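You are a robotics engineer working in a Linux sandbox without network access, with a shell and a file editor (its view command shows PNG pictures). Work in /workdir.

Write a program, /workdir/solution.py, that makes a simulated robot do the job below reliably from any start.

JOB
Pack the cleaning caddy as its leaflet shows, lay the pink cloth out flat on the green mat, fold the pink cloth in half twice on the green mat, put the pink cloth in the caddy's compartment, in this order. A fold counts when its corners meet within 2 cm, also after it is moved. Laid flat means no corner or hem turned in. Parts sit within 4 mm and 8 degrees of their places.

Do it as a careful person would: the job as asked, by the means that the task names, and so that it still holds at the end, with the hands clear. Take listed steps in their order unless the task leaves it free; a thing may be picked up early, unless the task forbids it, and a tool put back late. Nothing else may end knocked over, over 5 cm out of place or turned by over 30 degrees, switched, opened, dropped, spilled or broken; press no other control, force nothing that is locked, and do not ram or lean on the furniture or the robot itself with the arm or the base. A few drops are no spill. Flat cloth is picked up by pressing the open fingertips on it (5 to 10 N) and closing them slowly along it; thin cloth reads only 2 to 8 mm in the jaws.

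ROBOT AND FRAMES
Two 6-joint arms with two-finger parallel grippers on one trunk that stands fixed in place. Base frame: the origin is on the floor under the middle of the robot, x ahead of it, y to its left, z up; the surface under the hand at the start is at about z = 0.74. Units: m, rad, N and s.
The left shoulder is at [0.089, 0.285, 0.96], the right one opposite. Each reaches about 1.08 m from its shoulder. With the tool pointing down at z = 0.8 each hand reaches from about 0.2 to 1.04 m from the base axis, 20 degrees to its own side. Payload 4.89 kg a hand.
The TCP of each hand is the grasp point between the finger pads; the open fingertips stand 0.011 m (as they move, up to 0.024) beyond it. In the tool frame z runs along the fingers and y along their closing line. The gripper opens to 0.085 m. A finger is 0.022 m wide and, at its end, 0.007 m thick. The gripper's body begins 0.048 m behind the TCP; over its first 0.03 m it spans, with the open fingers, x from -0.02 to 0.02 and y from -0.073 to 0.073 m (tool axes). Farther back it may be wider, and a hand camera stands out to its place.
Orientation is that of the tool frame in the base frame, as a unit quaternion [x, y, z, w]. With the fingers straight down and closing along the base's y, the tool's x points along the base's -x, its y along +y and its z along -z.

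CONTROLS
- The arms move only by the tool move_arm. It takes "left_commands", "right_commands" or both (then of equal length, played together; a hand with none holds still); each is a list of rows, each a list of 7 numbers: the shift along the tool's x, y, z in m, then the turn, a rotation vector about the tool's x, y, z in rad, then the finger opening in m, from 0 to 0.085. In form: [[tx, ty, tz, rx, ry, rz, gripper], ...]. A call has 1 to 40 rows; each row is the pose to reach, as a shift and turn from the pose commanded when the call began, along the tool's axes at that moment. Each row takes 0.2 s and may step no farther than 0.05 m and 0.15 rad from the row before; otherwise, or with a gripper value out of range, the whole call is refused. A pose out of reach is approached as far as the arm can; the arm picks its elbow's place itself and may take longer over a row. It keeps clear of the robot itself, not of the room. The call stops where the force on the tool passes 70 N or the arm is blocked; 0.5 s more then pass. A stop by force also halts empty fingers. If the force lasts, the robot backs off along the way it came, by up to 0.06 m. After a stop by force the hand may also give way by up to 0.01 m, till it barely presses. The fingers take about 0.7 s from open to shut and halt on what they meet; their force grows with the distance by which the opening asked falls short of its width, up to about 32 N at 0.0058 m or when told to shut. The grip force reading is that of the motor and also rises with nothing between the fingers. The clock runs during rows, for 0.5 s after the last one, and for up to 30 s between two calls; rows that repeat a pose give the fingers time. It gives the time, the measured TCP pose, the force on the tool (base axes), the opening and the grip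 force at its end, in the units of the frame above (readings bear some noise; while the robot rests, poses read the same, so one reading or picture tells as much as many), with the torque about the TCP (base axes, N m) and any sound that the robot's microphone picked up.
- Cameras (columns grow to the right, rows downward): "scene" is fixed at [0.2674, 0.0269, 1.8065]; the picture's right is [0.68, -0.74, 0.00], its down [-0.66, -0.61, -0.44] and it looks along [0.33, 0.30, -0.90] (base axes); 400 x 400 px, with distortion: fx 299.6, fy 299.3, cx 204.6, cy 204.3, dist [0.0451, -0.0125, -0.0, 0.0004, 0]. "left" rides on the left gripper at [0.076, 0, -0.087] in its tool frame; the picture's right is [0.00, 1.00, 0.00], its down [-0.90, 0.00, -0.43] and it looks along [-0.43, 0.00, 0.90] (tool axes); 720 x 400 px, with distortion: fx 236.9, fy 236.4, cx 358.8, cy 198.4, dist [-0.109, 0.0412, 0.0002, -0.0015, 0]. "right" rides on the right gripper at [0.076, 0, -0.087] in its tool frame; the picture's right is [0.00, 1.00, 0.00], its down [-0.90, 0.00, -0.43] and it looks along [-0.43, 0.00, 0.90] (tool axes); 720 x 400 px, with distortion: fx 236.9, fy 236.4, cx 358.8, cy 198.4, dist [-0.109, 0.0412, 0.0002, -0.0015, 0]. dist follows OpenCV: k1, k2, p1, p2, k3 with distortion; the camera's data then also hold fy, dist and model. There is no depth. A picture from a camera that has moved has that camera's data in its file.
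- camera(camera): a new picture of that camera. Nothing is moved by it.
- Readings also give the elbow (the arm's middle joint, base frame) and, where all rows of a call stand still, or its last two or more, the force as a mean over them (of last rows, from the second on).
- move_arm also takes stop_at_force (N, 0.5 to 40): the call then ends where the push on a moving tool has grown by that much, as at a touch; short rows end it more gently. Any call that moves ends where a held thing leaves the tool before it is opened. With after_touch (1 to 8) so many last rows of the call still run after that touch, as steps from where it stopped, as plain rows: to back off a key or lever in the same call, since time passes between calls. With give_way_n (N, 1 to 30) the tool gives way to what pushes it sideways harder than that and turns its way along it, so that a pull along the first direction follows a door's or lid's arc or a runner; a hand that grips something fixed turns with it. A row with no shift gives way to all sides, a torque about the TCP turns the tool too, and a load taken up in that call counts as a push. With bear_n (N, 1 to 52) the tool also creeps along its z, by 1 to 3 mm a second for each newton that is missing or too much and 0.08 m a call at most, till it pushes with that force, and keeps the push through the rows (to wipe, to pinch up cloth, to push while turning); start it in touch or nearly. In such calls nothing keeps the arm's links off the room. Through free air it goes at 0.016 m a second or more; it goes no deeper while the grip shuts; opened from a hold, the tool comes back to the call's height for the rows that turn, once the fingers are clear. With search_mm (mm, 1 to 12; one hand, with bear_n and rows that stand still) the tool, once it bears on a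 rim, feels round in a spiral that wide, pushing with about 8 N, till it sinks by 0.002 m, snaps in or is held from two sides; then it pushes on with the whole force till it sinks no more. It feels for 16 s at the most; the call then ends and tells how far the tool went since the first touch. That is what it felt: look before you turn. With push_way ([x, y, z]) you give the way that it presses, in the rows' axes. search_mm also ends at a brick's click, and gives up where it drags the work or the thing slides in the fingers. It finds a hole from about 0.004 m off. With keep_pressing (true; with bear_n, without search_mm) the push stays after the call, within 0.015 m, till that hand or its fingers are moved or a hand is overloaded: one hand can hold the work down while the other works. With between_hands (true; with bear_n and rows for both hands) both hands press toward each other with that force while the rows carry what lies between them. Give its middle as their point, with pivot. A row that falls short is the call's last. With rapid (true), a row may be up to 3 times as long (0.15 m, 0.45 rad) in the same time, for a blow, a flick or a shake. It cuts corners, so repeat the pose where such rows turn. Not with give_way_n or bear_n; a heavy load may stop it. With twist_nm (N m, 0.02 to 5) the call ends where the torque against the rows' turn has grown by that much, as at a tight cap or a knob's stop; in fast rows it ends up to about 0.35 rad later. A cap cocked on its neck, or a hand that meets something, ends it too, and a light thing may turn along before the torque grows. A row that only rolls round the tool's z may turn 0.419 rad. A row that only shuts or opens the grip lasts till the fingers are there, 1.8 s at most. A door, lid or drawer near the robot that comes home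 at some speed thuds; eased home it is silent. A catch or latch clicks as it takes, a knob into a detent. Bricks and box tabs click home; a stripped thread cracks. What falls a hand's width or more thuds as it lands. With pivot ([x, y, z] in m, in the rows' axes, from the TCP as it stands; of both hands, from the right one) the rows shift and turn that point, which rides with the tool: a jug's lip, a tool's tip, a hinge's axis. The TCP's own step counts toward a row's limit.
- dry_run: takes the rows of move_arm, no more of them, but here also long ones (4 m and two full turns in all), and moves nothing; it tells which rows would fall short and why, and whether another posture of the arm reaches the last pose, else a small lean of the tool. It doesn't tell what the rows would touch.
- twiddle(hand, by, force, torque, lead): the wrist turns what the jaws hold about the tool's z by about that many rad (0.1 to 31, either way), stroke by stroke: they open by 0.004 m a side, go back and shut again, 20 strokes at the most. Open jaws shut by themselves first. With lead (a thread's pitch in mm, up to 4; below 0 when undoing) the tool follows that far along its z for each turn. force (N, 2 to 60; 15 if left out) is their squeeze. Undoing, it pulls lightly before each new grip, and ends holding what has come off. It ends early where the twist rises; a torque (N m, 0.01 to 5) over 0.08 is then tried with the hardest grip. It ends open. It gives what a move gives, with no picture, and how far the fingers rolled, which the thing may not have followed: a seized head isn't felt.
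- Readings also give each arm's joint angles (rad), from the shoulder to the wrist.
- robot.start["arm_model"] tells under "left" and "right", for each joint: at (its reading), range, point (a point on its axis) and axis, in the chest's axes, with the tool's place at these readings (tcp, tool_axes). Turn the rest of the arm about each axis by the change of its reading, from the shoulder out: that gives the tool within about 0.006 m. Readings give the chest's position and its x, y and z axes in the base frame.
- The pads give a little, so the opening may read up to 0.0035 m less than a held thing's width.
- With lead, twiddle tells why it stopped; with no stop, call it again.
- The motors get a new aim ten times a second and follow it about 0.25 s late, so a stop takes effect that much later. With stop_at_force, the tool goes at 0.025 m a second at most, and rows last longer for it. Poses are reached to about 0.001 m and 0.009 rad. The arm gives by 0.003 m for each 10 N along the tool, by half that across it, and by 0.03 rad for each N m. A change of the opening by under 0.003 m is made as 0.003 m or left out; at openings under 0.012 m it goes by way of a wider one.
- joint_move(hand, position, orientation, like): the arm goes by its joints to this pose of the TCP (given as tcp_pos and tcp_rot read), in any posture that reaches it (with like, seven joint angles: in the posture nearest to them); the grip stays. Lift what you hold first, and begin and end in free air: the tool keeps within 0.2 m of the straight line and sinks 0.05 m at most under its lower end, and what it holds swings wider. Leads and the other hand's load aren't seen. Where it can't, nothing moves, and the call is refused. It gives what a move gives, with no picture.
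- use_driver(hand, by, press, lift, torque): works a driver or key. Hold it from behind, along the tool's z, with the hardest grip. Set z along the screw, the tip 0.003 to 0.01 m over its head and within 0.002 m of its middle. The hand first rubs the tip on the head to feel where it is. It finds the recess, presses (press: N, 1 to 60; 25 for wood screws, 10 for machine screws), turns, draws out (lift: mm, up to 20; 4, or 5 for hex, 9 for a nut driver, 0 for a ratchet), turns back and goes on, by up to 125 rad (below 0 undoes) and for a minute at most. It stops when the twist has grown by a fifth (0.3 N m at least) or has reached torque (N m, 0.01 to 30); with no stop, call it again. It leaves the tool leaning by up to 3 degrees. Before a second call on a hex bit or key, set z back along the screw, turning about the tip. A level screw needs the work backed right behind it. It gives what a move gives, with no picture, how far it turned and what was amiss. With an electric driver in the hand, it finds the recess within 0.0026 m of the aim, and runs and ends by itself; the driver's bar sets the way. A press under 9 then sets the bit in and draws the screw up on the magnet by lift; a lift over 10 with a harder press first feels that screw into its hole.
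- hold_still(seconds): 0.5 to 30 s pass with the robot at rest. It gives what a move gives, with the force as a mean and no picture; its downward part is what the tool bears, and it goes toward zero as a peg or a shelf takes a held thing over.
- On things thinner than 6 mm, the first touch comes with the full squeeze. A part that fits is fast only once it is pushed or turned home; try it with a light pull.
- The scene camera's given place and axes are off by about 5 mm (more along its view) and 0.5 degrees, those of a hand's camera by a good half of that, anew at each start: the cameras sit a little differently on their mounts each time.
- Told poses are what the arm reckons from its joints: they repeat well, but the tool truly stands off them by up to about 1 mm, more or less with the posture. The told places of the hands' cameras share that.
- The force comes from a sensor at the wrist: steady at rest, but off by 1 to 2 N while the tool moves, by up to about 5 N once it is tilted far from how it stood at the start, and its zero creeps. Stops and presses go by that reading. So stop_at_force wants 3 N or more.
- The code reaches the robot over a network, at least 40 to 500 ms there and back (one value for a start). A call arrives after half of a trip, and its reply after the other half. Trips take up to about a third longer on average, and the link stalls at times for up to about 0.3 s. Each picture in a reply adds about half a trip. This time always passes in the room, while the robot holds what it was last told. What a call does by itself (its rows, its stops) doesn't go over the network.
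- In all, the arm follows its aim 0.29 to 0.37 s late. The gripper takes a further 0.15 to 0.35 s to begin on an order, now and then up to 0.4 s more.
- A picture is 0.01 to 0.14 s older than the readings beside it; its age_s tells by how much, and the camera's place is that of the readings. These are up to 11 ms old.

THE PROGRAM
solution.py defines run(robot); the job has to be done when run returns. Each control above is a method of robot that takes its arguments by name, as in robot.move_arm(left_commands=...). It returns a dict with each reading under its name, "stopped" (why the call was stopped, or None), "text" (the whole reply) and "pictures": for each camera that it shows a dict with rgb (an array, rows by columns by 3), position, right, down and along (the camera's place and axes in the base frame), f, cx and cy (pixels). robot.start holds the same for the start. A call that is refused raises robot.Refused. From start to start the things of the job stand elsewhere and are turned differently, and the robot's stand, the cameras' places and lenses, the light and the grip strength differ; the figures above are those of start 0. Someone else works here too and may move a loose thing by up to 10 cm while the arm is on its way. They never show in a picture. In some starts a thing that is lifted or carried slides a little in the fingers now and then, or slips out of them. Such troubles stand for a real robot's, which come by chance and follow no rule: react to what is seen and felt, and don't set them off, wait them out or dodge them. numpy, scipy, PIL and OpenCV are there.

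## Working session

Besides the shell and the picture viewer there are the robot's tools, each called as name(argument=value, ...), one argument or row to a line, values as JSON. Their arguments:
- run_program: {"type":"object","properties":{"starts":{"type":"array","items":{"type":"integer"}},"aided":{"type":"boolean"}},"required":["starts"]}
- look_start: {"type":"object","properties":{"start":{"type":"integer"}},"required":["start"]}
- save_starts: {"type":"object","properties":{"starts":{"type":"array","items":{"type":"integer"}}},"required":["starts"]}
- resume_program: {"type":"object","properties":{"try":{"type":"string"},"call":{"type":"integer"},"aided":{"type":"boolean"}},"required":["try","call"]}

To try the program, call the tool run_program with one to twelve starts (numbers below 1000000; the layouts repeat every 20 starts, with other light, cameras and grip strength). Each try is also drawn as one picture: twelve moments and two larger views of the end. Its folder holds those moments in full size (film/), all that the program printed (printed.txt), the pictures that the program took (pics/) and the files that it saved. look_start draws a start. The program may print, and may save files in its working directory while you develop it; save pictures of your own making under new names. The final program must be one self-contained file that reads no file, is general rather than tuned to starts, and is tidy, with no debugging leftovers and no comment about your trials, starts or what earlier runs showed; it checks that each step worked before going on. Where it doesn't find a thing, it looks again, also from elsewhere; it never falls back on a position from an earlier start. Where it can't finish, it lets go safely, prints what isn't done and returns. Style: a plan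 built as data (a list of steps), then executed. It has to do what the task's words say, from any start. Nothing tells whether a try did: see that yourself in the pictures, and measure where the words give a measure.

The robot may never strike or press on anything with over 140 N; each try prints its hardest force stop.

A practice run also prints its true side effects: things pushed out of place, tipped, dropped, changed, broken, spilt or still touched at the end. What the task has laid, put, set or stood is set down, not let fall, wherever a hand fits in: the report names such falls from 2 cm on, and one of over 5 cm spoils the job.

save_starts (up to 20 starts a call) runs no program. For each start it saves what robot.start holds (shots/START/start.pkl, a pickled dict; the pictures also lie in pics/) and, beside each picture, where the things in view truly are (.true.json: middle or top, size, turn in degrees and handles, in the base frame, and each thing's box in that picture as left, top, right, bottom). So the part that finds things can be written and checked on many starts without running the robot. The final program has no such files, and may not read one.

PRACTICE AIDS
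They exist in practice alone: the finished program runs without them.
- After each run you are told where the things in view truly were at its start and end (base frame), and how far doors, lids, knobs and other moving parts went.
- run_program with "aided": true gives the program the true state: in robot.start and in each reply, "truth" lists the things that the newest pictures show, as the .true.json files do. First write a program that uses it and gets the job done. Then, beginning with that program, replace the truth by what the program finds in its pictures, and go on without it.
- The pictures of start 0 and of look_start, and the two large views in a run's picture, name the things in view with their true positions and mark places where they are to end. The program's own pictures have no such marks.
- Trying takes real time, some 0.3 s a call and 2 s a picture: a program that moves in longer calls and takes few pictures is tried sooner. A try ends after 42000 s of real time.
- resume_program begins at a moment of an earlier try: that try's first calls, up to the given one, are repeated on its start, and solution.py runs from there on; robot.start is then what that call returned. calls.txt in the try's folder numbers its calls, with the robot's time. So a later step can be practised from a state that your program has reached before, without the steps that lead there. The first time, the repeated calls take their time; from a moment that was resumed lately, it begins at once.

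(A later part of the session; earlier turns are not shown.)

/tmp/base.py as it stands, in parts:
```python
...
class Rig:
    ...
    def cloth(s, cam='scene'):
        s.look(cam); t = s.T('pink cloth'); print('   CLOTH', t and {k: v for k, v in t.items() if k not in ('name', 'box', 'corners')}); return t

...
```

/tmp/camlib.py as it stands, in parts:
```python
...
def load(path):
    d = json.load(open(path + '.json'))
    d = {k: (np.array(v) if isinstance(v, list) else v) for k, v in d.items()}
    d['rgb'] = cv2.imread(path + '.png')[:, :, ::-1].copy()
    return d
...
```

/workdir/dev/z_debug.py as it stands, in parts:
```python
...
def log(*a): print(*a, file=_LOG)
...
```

```bash
cd /workdir; for s in 504 509 510 503 507; do echo "## $s"; awk '/^== fold the cloth in half again/{p++} p==1' runs/048_start$s/log.txt | awk '/^== (lay|put)/{exit} 1' | grep -E "TRUE|bear_n|STOP|PINCH" | cut -c1-210; done
```

```text
## 504
#211 t=440.0 l[0.6117, 0.0786, 0.7666] F[1.8, -1.5, 12.3] M[-0.07, 0.05, -0.01] w0.0053 r[0.6085, -0.0419, 0.7676] F[-2.1, 1.2, 12.1] M[-0.01, 0.05, -0.06] w0.0053 bear_n=12  (173s)
   PINCH left try 0 open 0.045 w 0.0053 corner 0 180mm
   PINCH right try 0 open 0.045 w 0.0053 corner 2 117mm
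   TRUE pinched [[0.741, -0.047, 0.743], [0.48, -0.049, 0.742], [0.493, -0.059, 0.746], [0.739, -0.05, 0.745]] 01 261 23 246 03 4 12 17 02 248 13 259 open 0.43
   TRUE lifted [[0.647, 0.024, 0.741], [0.571, 0.016, 0.741], [0.594, -0.076, 0.789], [0.639, -0.052, 0.787]] 01 76 23 51 03 89 12 106 02 123 13 107 open 0.12
   TRUE hang [[0.418, 0.044, 0.625], [0.392, 0.027, 0.628], [0.392, -0.075, 0.697], [0.435, -0.05, 0.686]] 01 31 23 51 03 113 12 123 02 141 13 106 open 0.13
   TRUE laid [[0.421, 0.024, 0.731], [0.42, 0.018, 0.745], [0.493, -0.078, 0.741], [0.489, -0.066, 0.741]] 01 15 23 13 03 113 12 121 02 125 13 109 open 0.3
   TRUE seen 16 [[0.421, 0.024, 0.73], [0.42, 0.018, 0.745], [0.493, -0.078, 0.741], [0.489, -0.066, 0.741]] 01 16 23 13 03 113 12 121 02 125 13 109 open 0.33
   TRUE seen 17 [[0.421, 0.024, 0.73], [0.42, 0.018, 0.745], [0.493, -0.078, 0.741], [0.489, -0.066, 0.741]] 01 16 23 13 03 113 12 121 02 125 13 109 open 0.33
   TRUE seen 18 [[0.421, 0.024, 0.73], [0.42, 0.018, 0.745], [0.493, -0.078, 0.741], [0.489, -0.066, 0.741]] 01 16 23 13 03 113 12 121 02 125 13 109 open 0.33
   TRUE seen 19 [[0.421, 0.024, 0.73], [0.42, 0.018, 0.745], [0.493, -0.078, 0.741], [0.489, -0.066, 0.741]] 01 16 23 13 03 113 12 121 02 125 13 109 open 0.33
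## 509
#176 t=360.4 l[0.5713, 0.0922, 0.7659] F[0.3, -0.4, 12.6] M[0.07, 0.05, 0.0] w0.0048 r[0.5703, -0.0293, 0.7673] F[0.8, 1.1, 10.2] M[-0.06, -0.07, 0.0] w0.0024 bear_n=12  (90s)
   PINCH left try 0 open 0.045 w 0.0048 corner 0 179mm
   PINCH right try 0 open 0.045 w 0.0024 corner 2 127mm
   TRUE pinched [[0.697, -0.036, 0.741], [0.436, -0.034, 0.742], [0.445, -0.038, 0.758], [0.701, -0.04, 0.742]] 01 261 23 257 03 6 12 19 02 253 13 265 open 0.46
   TRUE lifted [[0.565, 0.027, 0.741], [0.545, 0.021, 0.741], [0.545, -0.038, 0.778], [0.588, -0.035, 0.776]] 01 21 23 43 03 75 12 70 02 77 13 79 open 0.12
   TRUE hang [[0.335, 0.05, 0.635], [0.317, 0.042, 0.641], [0.322, -0.041, 0.688], [0.353, -0.03, 0.678]] 01 21 23 34 03 93 12 96 02 106 13 89 open 0.12
   TRUE laid [[0.389, 0.078, 0.741], [0.388, 0.034, 0.737], [0.431, -0.041, 0.749], [0.434, -0.044, 0.741]] 01 44 23 9 03 130 12 87 02 126 13 91 open 0.29
   TRUE seen 14 [[0.389, 0.079, 0.741], [0.389, 0.034, 0.737], [0.431, -0.041, 0.749], [0.434, -0.044, 0.741]] 01 45 23 9 03 131 12 87 02 127 13 90 open 0.3
## 510
#255 t=560.1 l[0.5154, 0.0804, 0.7654] F[-0.7, -1.6, 11.3] M[-0.14, 0.02, 0.02] w0.0055 r[0.5142, -0.0424, 0.7682] F[0.7, 0.8, 12.7] M[-0.12, -0.05, -0.01] w0.0048 bear_n=12  (99s)
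   PINCH left try 0 open 0.045 w 0.0055 corner 2 184mm
   PINCH right try 0 open 0.045 w 0.0048 corner 2 116mm
   TRUE pinched [[0.64, -0.056, 0.741], [0.383, -0.048, 0.741], [0.402, -0.065, 0.743], [0.642, -0.057, 0.749]] 01 257 23 240 03 8 12 26 02 238 13 259 open 0.45
   TRUE lifted [[0.524, 0.009, 0.741], [0.509, 0.002, 0.741], [0.514, -0.064, 0.783], [0.528, -0.048, 0.774]] 01 17 23 23 03 66 12 78 02 85 13 63 open 0.09
   TRUE hang [[0.3, 0.028, 0.635], [0.292, 0.022, 0.639], [0.301, -0.063, 0.689], [0.306, -0.049, 0.677]] 01 11 23 19 03 88 12 99 02 106 13 82 open 0.1
   TRUE laid [[0.331, 0.031, 0.733], [0.336, 0.008, 0.735], [0.385, -0.07, 0.741], [0.37, -0.054, 0.744]] 01 24 23 22 03 94 12 92 02 115 13 71 open 0.3
   TRUE seen 16 [[0.331, 0.031, 0.733], [0.336, 0.008, 0.735], [0.385, -0.069, 0.741], [0.37, -0.054, 0.744]] 01 24 23 21 03 94 12 91 02 114 13 71 open 0.31
## 503
#196 t=515.1 l[0.5719, 0.0808, 0.7661] F[-0.4, -1.1, 13.1] M[0.12, 0.22, -0.02] w0.0044 r[0.5742, -0.0407, 0.7681] F[1.0, 0.4, 13.1] M[-0.13, -0.12, -0.02] w0.0075 bear_n=12  (114s)
   PINCH left try 0 open 0.045 w 0.0044 corner 1 182mm
   PINCH right try 0 open 0.045 w 0.0075 corner 3 126mm
   TRUE pinched [[0.707, -0.044, 0.742], [0.444, -0.049, 0.741], [0.443, -0.049, 0.756], [0.7, -0.05, 0.742]] 01 263 23 257 03 9 12 15 02 264 13 256 open 0.45
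   TRUE lifted [[0.587, -0.046, 0.769], [0.572, -0.046, 0.768], [0.557, -0.047, 0.774], [0.591, -0.055, 0.779]] 01 15 23 35 03 14 12 16 02 30 13 24 open 0.07
   TRUE hang [[0.356, -0.046, 0.673], [0.343, -0.044, 0.674], [0.331, -0.05, 0.686], [0.362, -0.054, 0.681]] 01 13 23 32 03 13 12 18 02 28 13 23 open 0.08
   TRUE laid [[0.428, -0.051, 0.742], [0.427, -0.048, 0.744], [0.433, -0.051, 0.76], [0.436, -0.059, 0.743]] 01 4 23 19 03 11 12 17 02 19 13 14 open 0.26
   TRUE seen 13 [[0.427, -0.051, 0.742], [0.427, -0.048, 0.744], [0.434, -0.051, 0.76], [0.436, -0.059, 0.743]] 01 4 23 19 03 12 12 18 02 19 13 14 open 0.27
## 507
#214 t=540.2 l[0.6664, 0.0815, 0.7658] F[-1.2, -0.9, 12.8] M[0.0, 0.01, 0.01] w0.0049 r[0.6676, -0.0399, 0.768] F[1.4, 0.2, 12.9] M[-0.06, 0.06, 0.01] w0.0043 bear_n=12  (217s)
   PINCH left try 0 open 0.045 w 0.0049 corner 0 180mm
   PINCH right try 0 open 0.045 w 0.0043 corner 2 122mm
   TRUE pinched [[0.537, -0.045, 0.742], [0.539, -0.047, 0.752], [0.787, -0.06, 0.746], [0.796, -0.053, 0.741]] 01 10 23 12 03 259 12 248 02 250 13 257 open 0.44
   TRUE lifted [[0.662, -0.042, 0.768], [0.658, -0.046, 0.773], [0.678, -0.044, 0.769], [0.672, -0.044, 0.766]] 01 8 23 7 03 10 12 20 02 16 13 16 open 0.07
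   TRUE hang [[0.442, -0.042, 0.676], [0.438, -0.048, 0.686], [0.457, -0.048, 0.674], [0.451, -0.048, 0.674]] 01 12 23 6 03 11 12 22 02 16 13 18 open 0.08
   TRUE laid [[0.525, -0.045, 0.747], [0.529, -0.046, 0.756], [0.531, -0.053, 0.741], [0.529, -0.051, 0.746]] 01 10 23 6 03 7 12 17 02 12 13 11 open 0.25
   TRUE seen 15 [[0.525, -0.045, 0.747], [0.528, -0.046, 0.756], [0.53, -0.053, 0.741], [0.528, -0.051, 0.747]] 01 10 23 7 03 7 12 17 02 11 13 10 open 0.27
```

```bash
cd /workdir; awk '/^== pack the contact/{p++} p>=1' runs/048_start500/log.txt | awk '/^== pack the swab/{exit} 1' | cut -c1-200
```

```text
== pack the contact cleaner can
#33 t=54.2 l[0.5963, 0.2007, 0.8963] F[-1.8, 0.3, -0.8] w0.0521  (19s)
#34 t=55.3 l[0.5895, 0.1853, 0.8962] F[-2.0, 1.0, -1.2] w0.0521  (3s)
#35 pic left
#36 t=56.7 l[0.5876, 0.1872, 0.8809] F[-1.9, 0.4, -0.8] w0.0521  (3s)
#37 t=60.3 l[0.5879, 0.1875, 0.8124] F[-1.4, 0.5, -0.7] w0.0521 stop_at_force=8  (7s)
#38 pic left
   between 0.95
#39 t=62.0 l[0.5877, 0.1873, 0.8124] F[-1.4, 0.4, -0.5] w0.0376  (5s)
#40 t=63.4 l[0.5874, 0.1873, 0.8624] F[-2.0, 0.2, -1.5] w0.0376  (5s)
#41 t=66.6 l[0.7752, 0.5081, 0.9518] F[-1.7, 0.3, -2.0] w0.0376  (11s)
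#42 pic left
#43 t=68.8 l[0.7758, 0.5071, 0.8503] F[-1.3, 0.4, -1.1] w0.0376  (8s)
#44 t=70.7 l[0.7759, 0.5071, 0.8397] F[-1.9, 0.1, 0.7] w0.0376 stop_at_force=8 STOP stopped in row 6 (left hand): the force on the tool changed by as much as was asked; the commanded pose now lies on 
#45 t=72.0 l[0.776, 0.5071, 0.8397] F[-3.3, 0.4, 6.1] w0.0376  (6s)
#46 t=73.0 l[0.7743, 0.5072, 0.8469] F[0.8, 1.1, -2.5] w0.0376  (5s)
#47 t=74.7 l[0.7743, 0.5067, 0.84] F[0.1, -0.1, -0.3] w0.0376 stop_at_force=8 STOP stopped in row 5 (left hand): the force on the tool changed by as much as was asked; the commanded pose now lies on t
#48 t=76.0 l[0.7747, 0.5069, 0.8399] F[0.5, -1.5, 4.9] w0.0376  (5s)
#49 t=77.2 l[0.773, 0.5062, 0.8467] F[0.8, 1.7, -2.5] w0.0376  (5s)
#50 t=78.9 l[0.7733, 0.5056, 0.8398] F[-1.1, 1.0, -0.1] w0.0376 stop_at_force=8 STOP stopped in row 5 (left hand): the force on the tool changed by as much as was asked; the commanded pose now lies on
#51 t=80.3 l[0.7734, 0.5055, 0.8398] F[-3.1, 0.7, 5.8] w0.0376  (6s)
#52 t=81.2 l[0.7726, 0.5057, 0.8464] F[0.4, 1.3, -2.2] w0.0376  (4s)
#53 t=99.0 l[0.7712, 0.5004, 0.8384] F[0.1, 2.1, 6.5] M[-0.03, -0.4, 0.0] w0.0376 bear_n=12 search_mm=9  (87s)
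#54 t=100.4 l[0.7715, 0.5002, 0.8384] F[-1.5, 2.6, 11.5] w0.0376  (7s)
#55 t=101.7 l[0.7702, 0.5, 0.8818] F[-1.4, 0.3, -1.6] w0.0376  (6s)
#56 t=104.5 l[0.5879, 0.1871, 0.8426] F[-1.3, 0.4, -1.4] w0.0376  (9s)
#57 t=106.1 l[0.5883, 0.1876, 0.8333] F[-1.7, 0.3, 0.1] w0.0376 stop_at_force=4 STOP stopped in row 5 (left hand): the force on the tool changed by as much as was asked; the commanded pose now lies on
#58 t=107.5 l[0.5883, 0.1877, 0.8333] F[-1.5, 0.1, -0.5] w0.0459  (4s)
#59 t=109.0 l[0.5878, 0.1879, 0.9168] F[-1.5, 0.2, -0.8] w0.0459  (4s)
TROUBLE the contact cleaner can does not go into its well
#60 t=110.4 l[0.5879, 0.1879, 0.9168] F[-1.4, 0.4, -0.9] w0.0581  (3s)
#61 t=111.4 l[0.5878, 0.1881, 0.9498] F[-1.7, 0.9, -1.0] w0.0581  (3s)
== pack the contact cleaner can
#62 t=115.2 l[0.5563, 0.3519, 1.0997] F[0.0, -0.3, 0.1] w0.0848  (9s)
#63 pic left
#64 t=116.8 l[0.5563, 0.3516, 1.1007] F[-0.4, -0.3, -0.3] w0.0848  (3s)
#65 pic left
#66 t=120.1 l[0.6104, 0.187, 0.9] F[-0.1, 0.0, 0.2] w0.0848  (9s)
#67 pic left
#68 t=121.7 l[0.5901, 0.0771, 0.9002] F[0.2, 0.8, -0.3] w0.0848  (3s)
#69 pic left
#70 t=123.5 l[0.5104, 0.1871, 0.9006] F[-0.2, -0.2, -0.1] w0.0848  (4s)
#71 pic left
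   fits [8260, 8259, 8253, 7354, 7353, 7382]
   agreements [0.84, 0.86, 0.81]
   FALLEN contact cleaner can ([0.5874, 0.1921, 0.7913], [0.0, 0.0, 1.0]) true {'centre': [0.588, 0.191, 0.792], 'size': [0.038, 0.038, 0.104], 'yaw': 24.0, 'tilt': 0, 'foot_top_z': [0.74, 0.844]}
#72 t=138.0 l[0.5878, 0.1914, 0.8948] F[-1.6, 0.6, -0.5] w0.0521  (39s)
   RETRIEVE direct
#73 t=139.0 l[0.5879, 0.1914, 0.8807] F[-1.9, -0.1, -0.9] w0.0521  (2s)
#74 t=142.6 l[0.5878, 0.1911, 0.8124] F[-1.6, 0.5, -0.9] w0.0521 stop_at_force=8  (7s)
#75 pic left
   between 0.94
#76 t=144.4 l[0.5877, 0.1911, 0.8124] F[-1.5, 0.4, -0.4] w0.0376  (5s)
#77 t=145.6 l[0.5875, 0.1913, 0.8616] F[-1.9, 0.2, -1.9] w0.0376  (4s)
#78 t=148.8 l[0.7721, 0.5032, 0.953] F[-1.7, -0.1, -1.7] w0.0376  (13s)
#79 pic left
#80 t=151.0 l[0.7707, 0.5025, 0.85] F[-1.6, 0.4, -1.3] w0.0376  (8s)
#81 t=153.7 l[0.7699, 0.5031, 0.8209] F[-1.7, 0.4, 0.1] w0.0376 stop_at_force=8 STOP stopped in row 9 (left hand): the force on the tool changed by as much as was asked; the commanded pose now lies on
#82 t=155.1 l[0.77, 0.5031, 0.8209] F[-2.2, 0.9, 5.0] w0.0376  (6s)
#83 t=156.9 l[0.7699, 0.5031, 0.8208] F[-1.5, 0.1, -0.8] w0.0459  (4s)
#84 t=158.4 l[0.7702, 0.5033, 0.9009] F[-1.4, 0.3, -1.0] w0.0459  (3s)
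#85 pic left
   seated check contact cleaner can 0.91 [-0.2  0.   0. ]
```

```bash
cd /workdir; cat > dev/zs.py <<'EOF'
import sys,re,ast,numpy as np
for d in sys.argv[1:]:
    out=[]; prev=None
    for l in open(d+'/log.txt'):
        m=re.match(r'   TRUE (\w+) ?\d* (\[\[.*\]\])',l)
        if m and m.group(1) in ('seen','laid','stroked','worked'):
            z=[int(round(1000*(p[2]-0.741))) for p in ast.literal_eval(m.group(2))]
            if z!=prev: out.append('%s%s'%(m.group(1)[:2],str(z).replace(' ','')))
            prev=z
        m=re.match(r'   PINCH (.).* corner (\d) (\d+)mm',l)
        if m: out.append('%sc%s@%s'%m.groups())
        if 'MOVE' in l: out.append('\n   '+l.split()[1][:6])
        if l.startswith('== ') and 'pack' not in l: out.append('\n  '+l[3:].strip()[-12:])
    print('##',d,' '.join(out))
EOF
python3 dev/zs.py runs/048_start503 runs/048_start507 runs/048_start509 runs/048_start512 | cut -c1-220
```

```text
## runs/048_start503 
  nd the items 
  or the cloth se[0,17,20,0] 
  oth out flat 
   pick_a lc3@11 la[0,6,0,7] se[0,6,0,0] 
   spread lc1@19 rc2@71 la[0,0,0,9] se[0,4,0,16] 
   spread lc1@24 rc2@56 la[0,0,0,5] se[0,3,0,6] 
   spread lc0@23 rc3@26 la[0,4,11,0] se[0,5,11,0] 
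   brush 
  loth in half lc0@124 rc2@131 la[2,0,15,4] se[1,0,15,1] 
  n half again lc1@182 rc3@126 la[1,3,19,2] 
   compartment lc2@171 se[6,8,23,7]
## runs/048_start507 
  nd the items 
  or the cloth se[0,17,16,8] 
  oth out flat 
   shove se[0,15,21,8] 
   pick_a lc3@25 lc3@39 lc3@30 la[0,0,0,13] se[0,0,0,0] 
   spread lc1@16 rc3@84 la[5,0,0,0] 
   pick_a lc3@40 la[1,12,1,13] se[0,12,1,7] 
   spread lc2@36 rc3@14 la[0,12,8,2] se[3,12,9,0] 
   spread lc1@20 rc2@20 la[0,2,0,5] se[0,7,3,4] 
   spread lc3@23 rc2@24 la[0,7,0,3] se[0,7,1,5] 
  loth in half lc2@129 rc1@129 la[0,11,5,0] 
  n half again lc0@180 rc2@122 la[6,15,0,5] se[6,15,0,6] 
   compartment lc1@169 se[11,20,5,12]
## runs/048_start509 
  nd the items 
  or the cloth se[0,28,28,2] 
  oth out flat 
   shove se[0,26,28,2] 
   pick_a lc3@31 la[0,11,0,1] se[0,11,0,0] 
   spread lc1@21 rc2@56 la[0,0,0,0] se[0,3,0,1] 
   spread lc1@89 rc3@22 la[0,2,14,0] se[0,2,15,0] 
   spread lc1@21 rc2@26 la[2,0,8,0] se[3,3,11,0] 
   stroke st[3,2,10,0] 
  loth in half lc0@130 rc1@130 la[0,0,17,0] 
  n half again lc0@179 rc2@127 la[0,-4,8,0] 
  oth out flat 
   pick_a lc3@102 la[0,1,0,0] 
   pick_a lc0@33 la[0,0,0,0] se[0,4,0,0] 
   spread lc1@31 rc0@42 la[6,0,1,14] se[6,4,0,15] 
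   stroke st[6,4,0,14] st[6,4,2,12] 
   spread lc0@20 rc3@26 la[0,7,6,0] se[1,7,6,1] 
  loth in half lc3@130 rc2@131 la[0,1,13,3] se[0,0,13,3] 
  n half again lc3@182 rc3@124 la[3,4,16,0] 
   compartment lc2@170 se[8,8,21,5]
## runs/048_start512 
  nd the items 
  or the cloth se[0,15,51,1] 
  oth out flat 
   pick_a lc3@30 la[0,8,0,11] se[0,8,0,10] 
   spread lc1@24 rc2@47 la[0,0,5,5] se[0,1,4,0] 
   spread lc1@21 rc0@6 la[0,22,3,0] se[0,16,6,0] 
   stroke st[0,16,1,0] st[0,16,0,0] 
   brush wo[0,10,0,0] se[0,6,0,0] 
   stroke st[0,3,0,0] 
   spread lc1@28 rc0@12 lc1@31 la[12,11,1,2] se[2,8,1,2] 
   spread lc2@21 rc3@22 la[5,0,0,0] se[4,0,0,1] 
  loth in half lc3@130 rc1@127 la[10,5,0,1] 
  n half again lc1@182 rc0@125 la[15,11,4,0] se[15,12,4,0] 
   compartment lc0@172 se[20,17,9,5]
```

```bash
cd /workdir; cat > dev/vec.py <<'EOF'
import sys,re,ast,itertools,numpy as np
np.set_printoptions(linewidth=200)
for d in sys.argv[1:]:
    L=open(d+'/log.txt').read().split('\n'); step=''; k=0
    for l in L:
        if l.startswith('== '):
            step=l[3:]; k=0
            if step=='fold the cloth in half': flat=c.copy()
        m=re.match(r'   TRUE seen \d+ (\[\[.*\]\])',l)
        if m: c=np.array(ast.literal_eval(m.group(1)))*1000
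        if 'folded?' in l:
            k+=1
            if step=='fold the cloth in half':
                order=np.argsort(flat[:,1]); bot=sorted(order[:2],key=lambda i:flat[i,0]); top=sorted(order[2:],key=lambda i:flat[i,0])
                # which half ends on top: by height
                print('\n'+d[-3:],'F1 L-R near',(c[top[0]]-c[bot[0]]).round().astype(int),'far',(c[top[1]]-c[bot[1]]).round().astype(int),end=' ')
                ids=[bot[0],top[0],bot[1],top[1]]
            elif step.endswith('again') or k==2:
                r=c[ids]-c[ids].mean(0)*[1,1,0]-[0,0,741 if step.endswith('again') else 746]
                print('\n     ','F2' if step.endswith('again') else 'ST',' '.join('%s(%3d,%3d,%2d)'%(n,*p) for n,p in zip(('nR','nL','fR','fL'),r.round())),'max %d'%max(np.linalg.norm(a-b) for a,b in itertools.combinations(c,2)),end='')
EOF
python3 dev/vec.py runs/048_*; echo; grep -n "MOVE brush" -A14 runs/048_start510/log.txt | tail -50 | cut -c1-230
```

```text
500 F1 L-R near [-7  4 -1] far [-4  2 -3] 
      F2 nR(  6, -2, 5) nL( -4, -1, 2) fR(  0,  0, 0) fL( -3,  4, 1) max 11
      ST nR(  8,  1, 6) nL( -4,  0, 3) fR(  0, -2, 0) fL( -4,  1, 1) max 12
503 F1 L-R near [  2   0 -15] far [6 6 0] 
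      F2 nR(  3,  1,19) nL( -4,  4, 3) fR(  5, -7, 2) fL( -4,  1, 1) max 19
      ST nR(  4,  3,18) nL( -6,  5, 3) fR(  6, -7, 2) fL( -4,  0, 1) max 19
504 F1 L-R near [-3  4 -5] far [-3  4 -1] 
      F2 nR( 37,-52, 0) nL(-36, 44, 4) fR( 33,-40, 0) fL(-35, 50,-11) max 125
504 F1 L-R near [-3  5 -1] far [-3  2 -2] 
      F2 nR(  0,  1, 5) nL( -2,  0, 3) fR(  2, -5, 0) fL(  0,  3, 1) max 8
      ST nR(  4,  1, 5) nL( -3,  1, 2) fR(  1, -4, 0) fL( -2,  2, 1) max 7
505 F1 L-R near [ 4  2 -3] far [4 9 1] 
      F2 nR(  0,  0, 8) nL( -4,  4, 1) fR(  5, -5, 1) fL( -2,  1, 0) max 12
      ST nR(  4,  3, 9) nL( -4,  4, 2) fR(  2, -6, 1) fL( -2, -1, 0) max 12
506 F1 L-R near [ 4  2 -2] far [5 8 0] 
      F2 nR( -1,  0, 7) nL( -3,  6, 2) fR(  5, -4, 0) fL(  0, -2, 3) max 12
      ST nR(  2,  6, 8) nL( -2, 10, 3) fR(  2, -8, 0) fL( -2, -6, 3) max 18
507 F1 L-R near [ -1   4 -11] far [ 0  2 -5] 
      F2 nR(  0,  3,15) nL( -3,  4, 6) fR(  2, -4, 0) fL(  0, -2, 6) max 16
      ST nR(  3,  6,15) nL( -4,  6, 6) fR(  1, -7, 0) fL( -1, -4, 7) max 19
509 F1 L-R near [ -9   4 -17] far [-5  5  0] 
      F2 nR( 20,-48, 8) nL(-22, 27,-4) fR( 23,-51, 0) fL(-22, 72, 0) max 130
509 F1 L-R near [ -3   2 -13] far [ 2  2 -3] 
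      F2 nR(  4,  0,16) nL( -4,  2, 4) fR(  3, -3, 0) fL( -2,  1, 3) max 16
      ST nR(  4,  2,16) nL( -4,  3, 3) fR(  2, -4, 0) fL( -2, -1, 3) max 17
510 F1 L-R near [-1  5 -3] far [-4  2 -6] 
      F2 nR( 30,-48, 0) nL(-20, 29,-6) fR( 14,-33, 3) fL(-24, 52,-8) max 113
511 F1 L-R near [ 4  4 -3] far [ 8  9 -2] 
      F2 nR( -2,  0, 5) nL( -2,  4, 2) fR(  4, -5, 0) fL(  0,  0, 1) max 10
      ST nR(  2,  2, 6) nL( -3,  4, 2) fR(  2, -4, 0) fL( -1, -2, 1) max 9
512 F1 L-R near [-2  3 -5] far [ 5  3 -1] 
      F2 nR(  2, -1,15) nL( -3,  5,12) fR(  4, -3, 0) fL( -2, -1, 4) max 16
      ST nR(  3,  2,15) nL( -3,  4,12) fR(  4, -4, 0) fL( -3, -3, 4) max 16
513 F1 L-R near [-4  3 -4] far [ 2  2 -1] 
      F2 nR(  2,  0, 6) nL( -4,  0, 2) fR(  3, -2, 0) fL( -2,  2, 1) max 7
      ST nR(  2,  6, 5) nL( -4,  4, 2) fR(  5, -9, 2) fL( -2, -1, 2) max 15
518 F1 L-R near [ 1  2 -1] far [ 2  5 -1] 
      F2 nR(  4, -5, 8) nL( -3,  2, 3) fR(  2,  0, 0) fL( -2,  4, 2) max 12
      ST nR(  4, -1, 7) nL( -4,  1, 3) fR(  2, -1, 0) fL( -3,  1, 2) max 9
509-   part [0.063]
510-#323 t=772.9 l[0.538, -0.0183, 1.1123] F[0.2, 0.1, -0.5] w0.0851 r[0.3118, -0.358, 1.0594] F[-0.1, -0.4, 0.8] w0.0851  (5s)
--
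597:   MOVE brush 1
598-   brush depth 0.011 gap 0.004 [0.383 0.132] [-0.67  0.74]
599-   part [0.022]
600-#363 t=883.5 l[0.4057, 0.1068, 0.7736] F[0.2, -0.2, 0.1] w0.0124 r[0.312, -0.3583, 1.0609] F[-0.2, 0.0, 0.7] w0.0851  (13s)
601-#364 t=889.4 l[0.3888, 0.1254, 0.7602] F[0.7, -1.2, 4.4] M[0.21, 0.12, 0.02] w0.0633 bear_n=5  (56s)
602-   TRUE worked [[0.614, 0.174, 0.741], [0.351, 0.15, 0.743], [0.373, -0.117, 0.753], [0.609, -0.117, 0.741]] 01 264 23 236 03 291 12 268 02 378 13 371 open 0.91
603-#365 t=890.8 l[0.3883, 0.126, 0.7842] F[0.3, -0.1, -0.1] w0.0623  (11s)
604-   part [0.062]
605-#366 t=893.7 l[0.5385, -0.0182, 1.113] F[-0.3, 0.2, 0.1] w0.0851 r[0.3123, -0.3584, 1.0597] F[-0.1, 0.1, 1.0] w0.0851  (8s)
606-#367 pic left
607-   TRUE seen 35 [[0.613, 0.175, 0.741], [0.354, 0.143, 0.762], [0.372, -0.116, 0.753], [0.609, -0.116, 0.741]] 01 262 23 237 03 291 12 260 02 378 13 364 open 0.89
608-   flat? sides [0.267 0.296 0.262 0.293] stray 0.017 area 0.896 [0.088 0.055 0.077 0.077]
609-   corner depths [16.   0.8  3.7  4.4]
610-   corner depths [16.   0.8  3.7  4.4]
611-   CHOICE (26, 15) 0.66 90/0.57/25mm *93/0.81/4mm *92/0.81/4mm 127/0.10/39mm 132/0.02/12mm
--
668:   MOVE brush 2
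669-   brush depth 0.010 gap 0.004 [0.386 0.115] [-0.72  0.69]
670-   part [0.022]
671-#394 t=967.0 l[0.41, 0.0932, 0.7733] F[0.3, 0.0, 0.3] w0.0124 r[0.3122, -0.3581, 1.0603] F[0.3, -0.1, 1.1] w0.0851  (7s)
672-#395 t=973.1 l[0.3941, 0.108, 0.7602] F[0.2, -1.2, 5.5] M[0.01, 0.01, 0.02] w0.0580 bear_n=5  (32s)
673-   TRUE worked [[0.644, 0.157, 0.741], [0.355, 0.143, 0.741], [0.369, -0.146, 0.741], [0.66, -0.135, 0.748]] 01 289 23 291 03 293 12 289 02 409 13 413 open 0.98
674-#396 t=974.5 l[0.3933, 0.1087, 0.7836] F[0.0, -0.6, -0.1] w0.0568  (8s)
675-   brush depth 0.007 gap 0.004 [ 0.388 -0.167] [-0.7  -0.72]
676-   part [0.022]
677-#397 t=978.8 l[0.409, -0.1462, 0.7735] F[0.5, 0.1, -0.2] w0.0120 r[0.3122, -0.358, 1.0603] F[0.1, -0.1, 1.0] w0.0851  (15s)
678-#398 t=984.0 l[0.396, -0.1602, 0.7602] F[1.9, 2.1, 4.6] M[0.21, -0.09, -0.02] w0.0529 bear_n=5  (9s)
679-   TRUE worked [[0.573, 0.193, 0.741], [0.358, 0.146, 0.741], [0.354, -0.097, 0.741], [0.64, -0.093, 0.748]] 01 220 23 286 03 294 12 243 02 363 13 370 open 0.8
680-#399 t=985.3 l[0.3946, -0.1604, 0.7832] F[0.5, -0.2, -0.4] w0.0520  (2s)
681-   part [0.061]
682-#400 t=988.1 l[0.5386, -0.0196, 1.1133] F[0.4, -0.4, -0.1] w0.0849 r[0.3126, -0.3572, 1.0601] F[-0.2, -0.1, 0.9] w0.0851  (4s)
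--
723:   MOVE brush 1
724-   brush depth 0.008 gap 0.004 [0.647 0.121] [0.68 0.73]
725-   part [0.022]
726-#417 t=1045.7 l[0.6263, 0.0993, 0.7736] F[-0.2, 0.0, 0.3] w0.0115 r[0.3126, -0.3582, 1.0597] F[0.1, -0.2, 1.0] w0.0851  (5s)
727-#418 t=1051.2 l[0.6422, 0.1151, 0.7602] F[-0.7, -0.8, 6.0] M[-0.09, 0.1, 0.0] w0.0580 bear_n=5  (23s)
728-   TRUE worked [[0.652, 0.126, 0.743], [0.643, -0.167, 0.75], [0.406, -0.162, 0.75], [0.406, 0.114, 0.759]] 01 293 23 276 03 247 12 237 02 379 13 368 open 0.89
729-#419 t=1052.6 l[0.6417, 0.1152, 0.7837] F[0.0, -0.7, -0.1] w0.0575  (5s)
730-TROUBLE the cloth does not come to lie flat
731-#420 t=1054.2 l[0.6418, 0.1152, 0.7836] F[0.2, -0.3, -0.2] w0.0405 r[0.3127, -0.3582, 1.0597] F[0.1, 0.2, 1.1] w0.0405  (2s)
732-#421 t=1057.8 l[0.3113, 0.4388, 1.0594] F[0.3, -0.7, -0.3] w0.0849 r[0.3126, -0.3581, 1.0597] F[0.1, 0.1, 1.0] w0.0851  (5s)
733-== lay the cloth out flat
734-   part [0.038]
735-#422 t=1061.2 l[0.5383, -0.019, 1.1108] F[0.2, 0.0, 0.3] w0.0849 r[0.3113, -0.3579, 1.0599] F[0.0, 0.3, 0.8] w0.0851  (5s)
736-#423 pic left
737-   TRUE seen 45 [[0.652, 0.126, 0.743], [0.643, -0.167, 0.75], [0.406, -0.162, 0.75], [0.406, 0.114, 0.759]] 01 293 23 276 03 247 12 237 02 379 13 368 open 0.89
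```

```bash
cd /workdir; for s in 506 513 507 504 518; do echo "## $s"; awk '/^== put the cloth/{p++} p>=1' runs/048_start$s/log.txt | grep -E "TRUE|bear_n|STOP|^#.* l\[.* w0.00" | sed -E 's/ F\[[^]]*\]//; s/ open .*//' | cut -c1-190 | tail -13; done
```

```text
## 506
   TRUE seen 14 [[0.576, -0.052, 0.744], [0.573, -0.045, 0.743], [0.575, -0.05, 0.748], [0.581, -0.055, 0.741]] 01 8 23 10 03 7 12 7 02 5 13 13
#204 t=438.6 l[0.7066, 0.0747, 0.7666] M[-0.02, 0.09, -0.02] w0.0096 bear_n=7  (51s)
   TRUE pinched [[0.577, -0.041, 0.744], [0.576, -0.031, 0.743], [0.579, -0.036, 0.747], [0.582, -0.044, 0.741]] 01 10 23 10 03 7 12 7 02 6 13 14
#205 t=440.2 l[0.7085, 0.088, 0.816] w0.0036  (21s)
   TRUE drawn [[0.592, -0.019, 0.744], [0.59, -0.008, 0.743], [0.593, -0.012, 0.748], [0.597, -0.023, 0.741]] 01 11 23 14 03 7 12 7 02 8 13 17
#206 t=444.6 l[0.7449, 0.347, 0.8239] w0.0032  (74s)
   TRUE drawn [[0.689, 0.203, 0.744], [0.682, 0.213, 0.743], [0.687, 0.211, 0.748], [0.695, 0.202, 0.741]] 01 12 23 14 03 7 12 7 02 9 13 17
#207 t=446.9 l[0.8237, 0.4349, 0.8096] w0.0032  (54s)
   TRUE drawn [[0.713, 0.327, 0.783], [0.709, 0.337, 0.777], [0.713, 0.334, 0.779], [0.714, 0.321, 0.776]] 01 12 23 13 03 9 12 5 02 8 13 17
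#208 t=448.7 l[0.8619, 0.4812, 0.7829] w0.0036  (30s)
   TRUE drawn [[0.73, 0.365, 0.749], [0.729, 0.381, 0.749], [0.733, 0.377, 0.753], [0.733, 0.362, 0.746]] 01 16 23 17 03 5 12 7 02 13 13 20
   TRUE seen 15 [[0.729, 0.364, 0.749], [0.728, 0.38, 0.749], [0.733, 0.376, 0.754], [0.732, 0.362, 0.746]] 01 16 23 16 03 5 12 8 02 14 13 19
## 513
   TRUE seen 24 [[0.417, -0.046, 0.743], [0.423, -0.047, 0.747], [0.424, -0.048, 0.741], [0.419, -0.045, 0.742]] 01 7 23 6 03 2 12 6 02 8 13 7
#269 t=662.0 l[0.5564, 0.0793, 0.7663] M[-0.16, 0.04, 0.0] w0.0044 bear_n=7  (100s)
   TRUE pinched [[0.423, -0.035, 0.744], [0.431, -0.035, 0.747], [0.429, -0.039, 0.741], [0.425, -0.035, 0.742]] 01 9 23 6 03 3 12 7 02 8 13 8
#270 t=663.7 l[0.5578, 0.0939, 0.8161] w0.0036  (17s)
   TRUE drawn [[0.44, -0.025, 0.743], [0.447, -0.024, 0.746], [0.446, -0.03, 0.741], [0.441, -0.027, 0.742]] 01 8 23 6 03 2 12 8 02 8 13 8
#271 t=667.4 l[0.5961, 0.2991, 0.8239] w0.0036  (32s)
   TRUE drawn [[0.543, 0.141, 0.743], [0.549, 0.145, 0.746], [0.551, 0.139, 0.741], [0.545, 0.14, 0.742]] 01 8 23 6 03 2 12 8 02 8 13 8
#272 t=669.8 l[0.675, 0.3874, 0.8097] w0.0036  (22s)
   TRUE drawn [[0.569, 0.249, 0.771], [0.575, 0.252, 0.78], [0.579, 0.237, 0.763], [0.571, 0.244, 0.768]] 01 11 23 12 03 6 12 23 02 18 13 15
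#273 t=671.7 l[0.7128, 0.4344, 0.7826] w0.0036  (20s)
   TRUE drawn [[0.593, 0.304, 0.748], [0.6, 0.306, 0.751], [0.603, 0.29, 0.747], [0.595, 0.298, 0.748]] 01 8 23 11 03 6 12 17 02 17 13 10
   TRUE seen 25 [[0.594, 0.303, 0.748], [0.6, 0.305, 0.751], [0.603, 0.29, 0.748], [0.596, 0.298, 0.748]] 01 7 23 11 03 5 12 16 02 16 13 9
## 507
   TRUE seen 16 [[0.525, -0.045, 0.747], [0.528, -0.046, 0.756], [0.53, -0.053, 0.741], [0.528, -0.051, 0.747]] 01 10 23 7 03 7 12 17 02 11 13 10
#227 t=579.2 l[0.6592, 0.0803, 0.7658] M[-0.01, 0.1, 0.01] w0.0032 bear_n=7  (104s)
   TRUE pinched [[0.531, -0.036, 0.746], [0.536, -0.036, 0.753], [0.536, -0.045, 0.741], [0.534, -0.042, 0.746]] 01 9 23 6 03 7 12 15 02 11 13 9
#228 t=581.0 l[0.6611, 0.0955, 0.8166] w0.0027  (27s)
   TRUE drawn [[0.549, -0.024, 0.745], [0.554, -0.024, 0.752], [0.556, -0.033, 0.741], [0.554, -0.031, 0.746]] 01 9 23 6 03 9 12 14 02 12 13 9
#229 t=585.4 l[0.6964, 0.3478, 0.8242] w0.0027  (57s)
   TRUE drawn [[0.634, 0.2, 0.745], [0.639, 0.202, 0.752], [0.644, 0.194, 0.741], [0.641, 0.195, 0.745]] 01 9 23 5 03 9 12 14 02 12 13 10
#230 t=587.9 l[0.7738, 0.4374, 0.8096] w0.0027  (28s)
   TRUE drawn [[0.668, 0.328, 0.776], [0.674, 0.331, 0.78], [0.675, 0.318, 0.779], [0.673, 0.325, 0.781]] 01 8 23 8 03 8 12 13 02 13 13 6
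#231 t=589.7 l[0.8129, 0.4833, 0.7825] w0.0027  (19s)
   TRUE drawn [[0.686, 0.364, 0.752], [0.693, 0.365, 0.76], [0.691, 0.351, 0.746], [0.69, 0.355, 0.753]] 01 11 23 8 03 10 12 20 02 15 13 13
   TRUE seen 17 [[0.686, 0.364, 0.752], [0.693, 0.364, 0.761], [0.691, 0.351, 0.746], [0.689, 0.354, 0.753]] 01 11 23 8 03 10 12 20 02 15 13 13
## 504
   TRUE seen 41 [[0.469, -0.051, 0.744], [0.471, -0.05, 0.746], [0.473, -0.056, 0.741], [0.471, -0.048, 0.742]] 01 3 23 8 03 4 12 8 02 7 13 4
#342 t=801.4 l[0.5967, 0.0753, 0.7672] M[-0.1, 0.11, 0.0] w0.0043 bear_n=7  (54s)
   TRUE pinched [[0.473, -0.045, 0.744], [0.478, -0.043, 0.746], [0.478, -0.05, 0.741], [0.475, -0.042, 0.742]] 01 6 23 9 03 4 12 9 02 8 13 5
#343 t=802.9 l[0.5989, 0.0911, 0.8164] w0.0041  (24s)
   TRUE drawn [[0.484, -0.032, 0.744], [0.489, -0.031, 0.746], [0.489, -0.037, 0.741], [0.486, -0.029, 0.743]] 01 5 23 9 03 4 12 8 02 8 13 5
#344 t=807.2 l[0.646, 0.3488, 0.8234] w0.0041  (67s)
   TRUE drawn [[0.572, 0.201, 0.744], [0.576, 0.203, 0.746], [0.578, 0.198, 0.741], [0.573, 0.204, 0.743]] 01 5 23 8 03 3 12 7 02 7 13 4
#345 t=809.7 l[0.7256, 0.4379, 0.8092] w0.0041  (43s)
   TRUE drawn [[0.614, 0.306, 0.777], [0.62, 0.307, 0.779], [0.619, 0.302, 0.767], [0.615, 0.308, 0.775]] 01 6 23 11 03 3 12 13 02 12 13 6
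#346 t=811.4 l[0.7638, 0.4838, 0.7819] w0.0041  (27s)
   TRUE drawn [[0.642, 0.356, 0.748], [0.649, 0.356, 0.751], [0.646, 0.351, 0.746], [0.643, 0.357, 0.747]] 01 8 23 7 03 2 12 8 02 7 13 7
   TRUE seen 42 [[0.641, 0.355, 0.748], [0.648, 0.355, 0.751], [0.645, 0.35, 0.746], [0.642, 0.356, 0.747]] 01 8 23 7 03 2 12 8 02 7 13 7
## 518
   TRUE seen 13 [[0.373, -0.043, 0.743], [0.372, -0.045, 0.744], [0.379, -0.052, 0.749], [0.377, -0.047, 0.741]] 01 2 23 10 03 6 12 11 02 12 13 6
#192 t=418.2 l[0.5019, 0.0869, 0.7663] M[-0.12, 0.09, 0.0] w0.0035 bear_n=7  (146s)
   TRUE pinched [[0.376, -0.033, 0.743], [0.375, -0.035, 0.744], [0.383, -0.041, 0.749], [0.38, -0.037, 0.741]] 01 2 23 9 03 6 12 11 02 12 13 6
#193 t=419.8 l[0.5021, 0.1018, 0.8156] w0.0035  (26s)
   TRUE drawn [[0.395, -0.016, 0.743], [0.394, -0.018, 0.744], [0.402, -0.023, 0.748], [0.399, -0.02, 0.741]] 01 2 23 8 03 6 12 10 02 11 13 6
#194 t=423.9 l[0.5434, 0.3487, 0.8238] w0.0035  (61s)
   TRUE drawn [[0.486, 0.204, 0.743], [0.486, 0.202, 0.744], [0.497, 0.201, 0.748], [0.491, 0.202, 0.741]] 01 2 23 9 03 6 12 12 02 12 13 6
#195 t=426.4 l[0.623, 0.4375, 0.8091] w0.0035  (36s)
   TRUE drawn [[0.524, 0.324, 0.778], [0.523, 0.325, 0.781], [0.531, 0.326, 0.785], [0.529, 0.323, 0.777]] 01 3 23 9 03 5 12 9 02 10 13 7
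#196 t=428.1 l[0.6607, 0.4834, 0.7823] w0.0035  (26s)
   TRUE drawn [[0.541, 0.354, 0.748], [0.54, 0.354, 0.749], [0.548, 0.352, 0.753], [0.546, 0.352, 0.746]] 01 1 23 7 03 6 12 9 02 9 13 7
   TRUE seen 14 [[0.54, 0.354, 0.748], [0.539, 0.354, 0.749], [0.547, 0.352, 0.753], [0.545, 0.352, 0.746]] 01 1 23 7 03 6 12 9 02 9 13 7
```

```bash
cd /workdir; python3 - <<'EOF'
import pickle,cv2,numpy as np,glob
ims=[]
for s in (506,513,507,503,504,512):
    R=pickle.load(open(f'runs/048_start{s}/cloth.pkl','rb'))
    row=[]
    for r in (R[-2],R[-1]):
        im=np.asarray(r['pic']['rgb'])[:,:,::-1]; hsv=cv2.cvtColor(im,cv2.COLOR_BGR2HSV); m=((hsv[...,0]>155)&(hsv[...,0]<176)&(hsv[...,1]>60)).astype(np.uint8)
        n,lab,st,c=cv2.connectedComponentsWithStats(m); k=1+np.argmax(st[1:,4]); x,y=c[k].astype(int)
        crop=cv2.copyMakeBorder(im,100,100,100,100,0)[y+10:y+190,x+10:x+190]; crop=cv2.resize(crop,None,fx=2,fy=2,interpolation=cv2.INTER_CUBIC)[::-1,::-1].copy(); cv2.putText(crop,str(s),(3,16),0,.6,(0,255,255),1); row.append(crop)
    ims.append(np.hstack(row))
cv2.imwrite('my/a.png',np.vstack([np.hstack(ims[i:i+2]) for i in (0,2,4)]))
EOF
```

```text
(no output)
```

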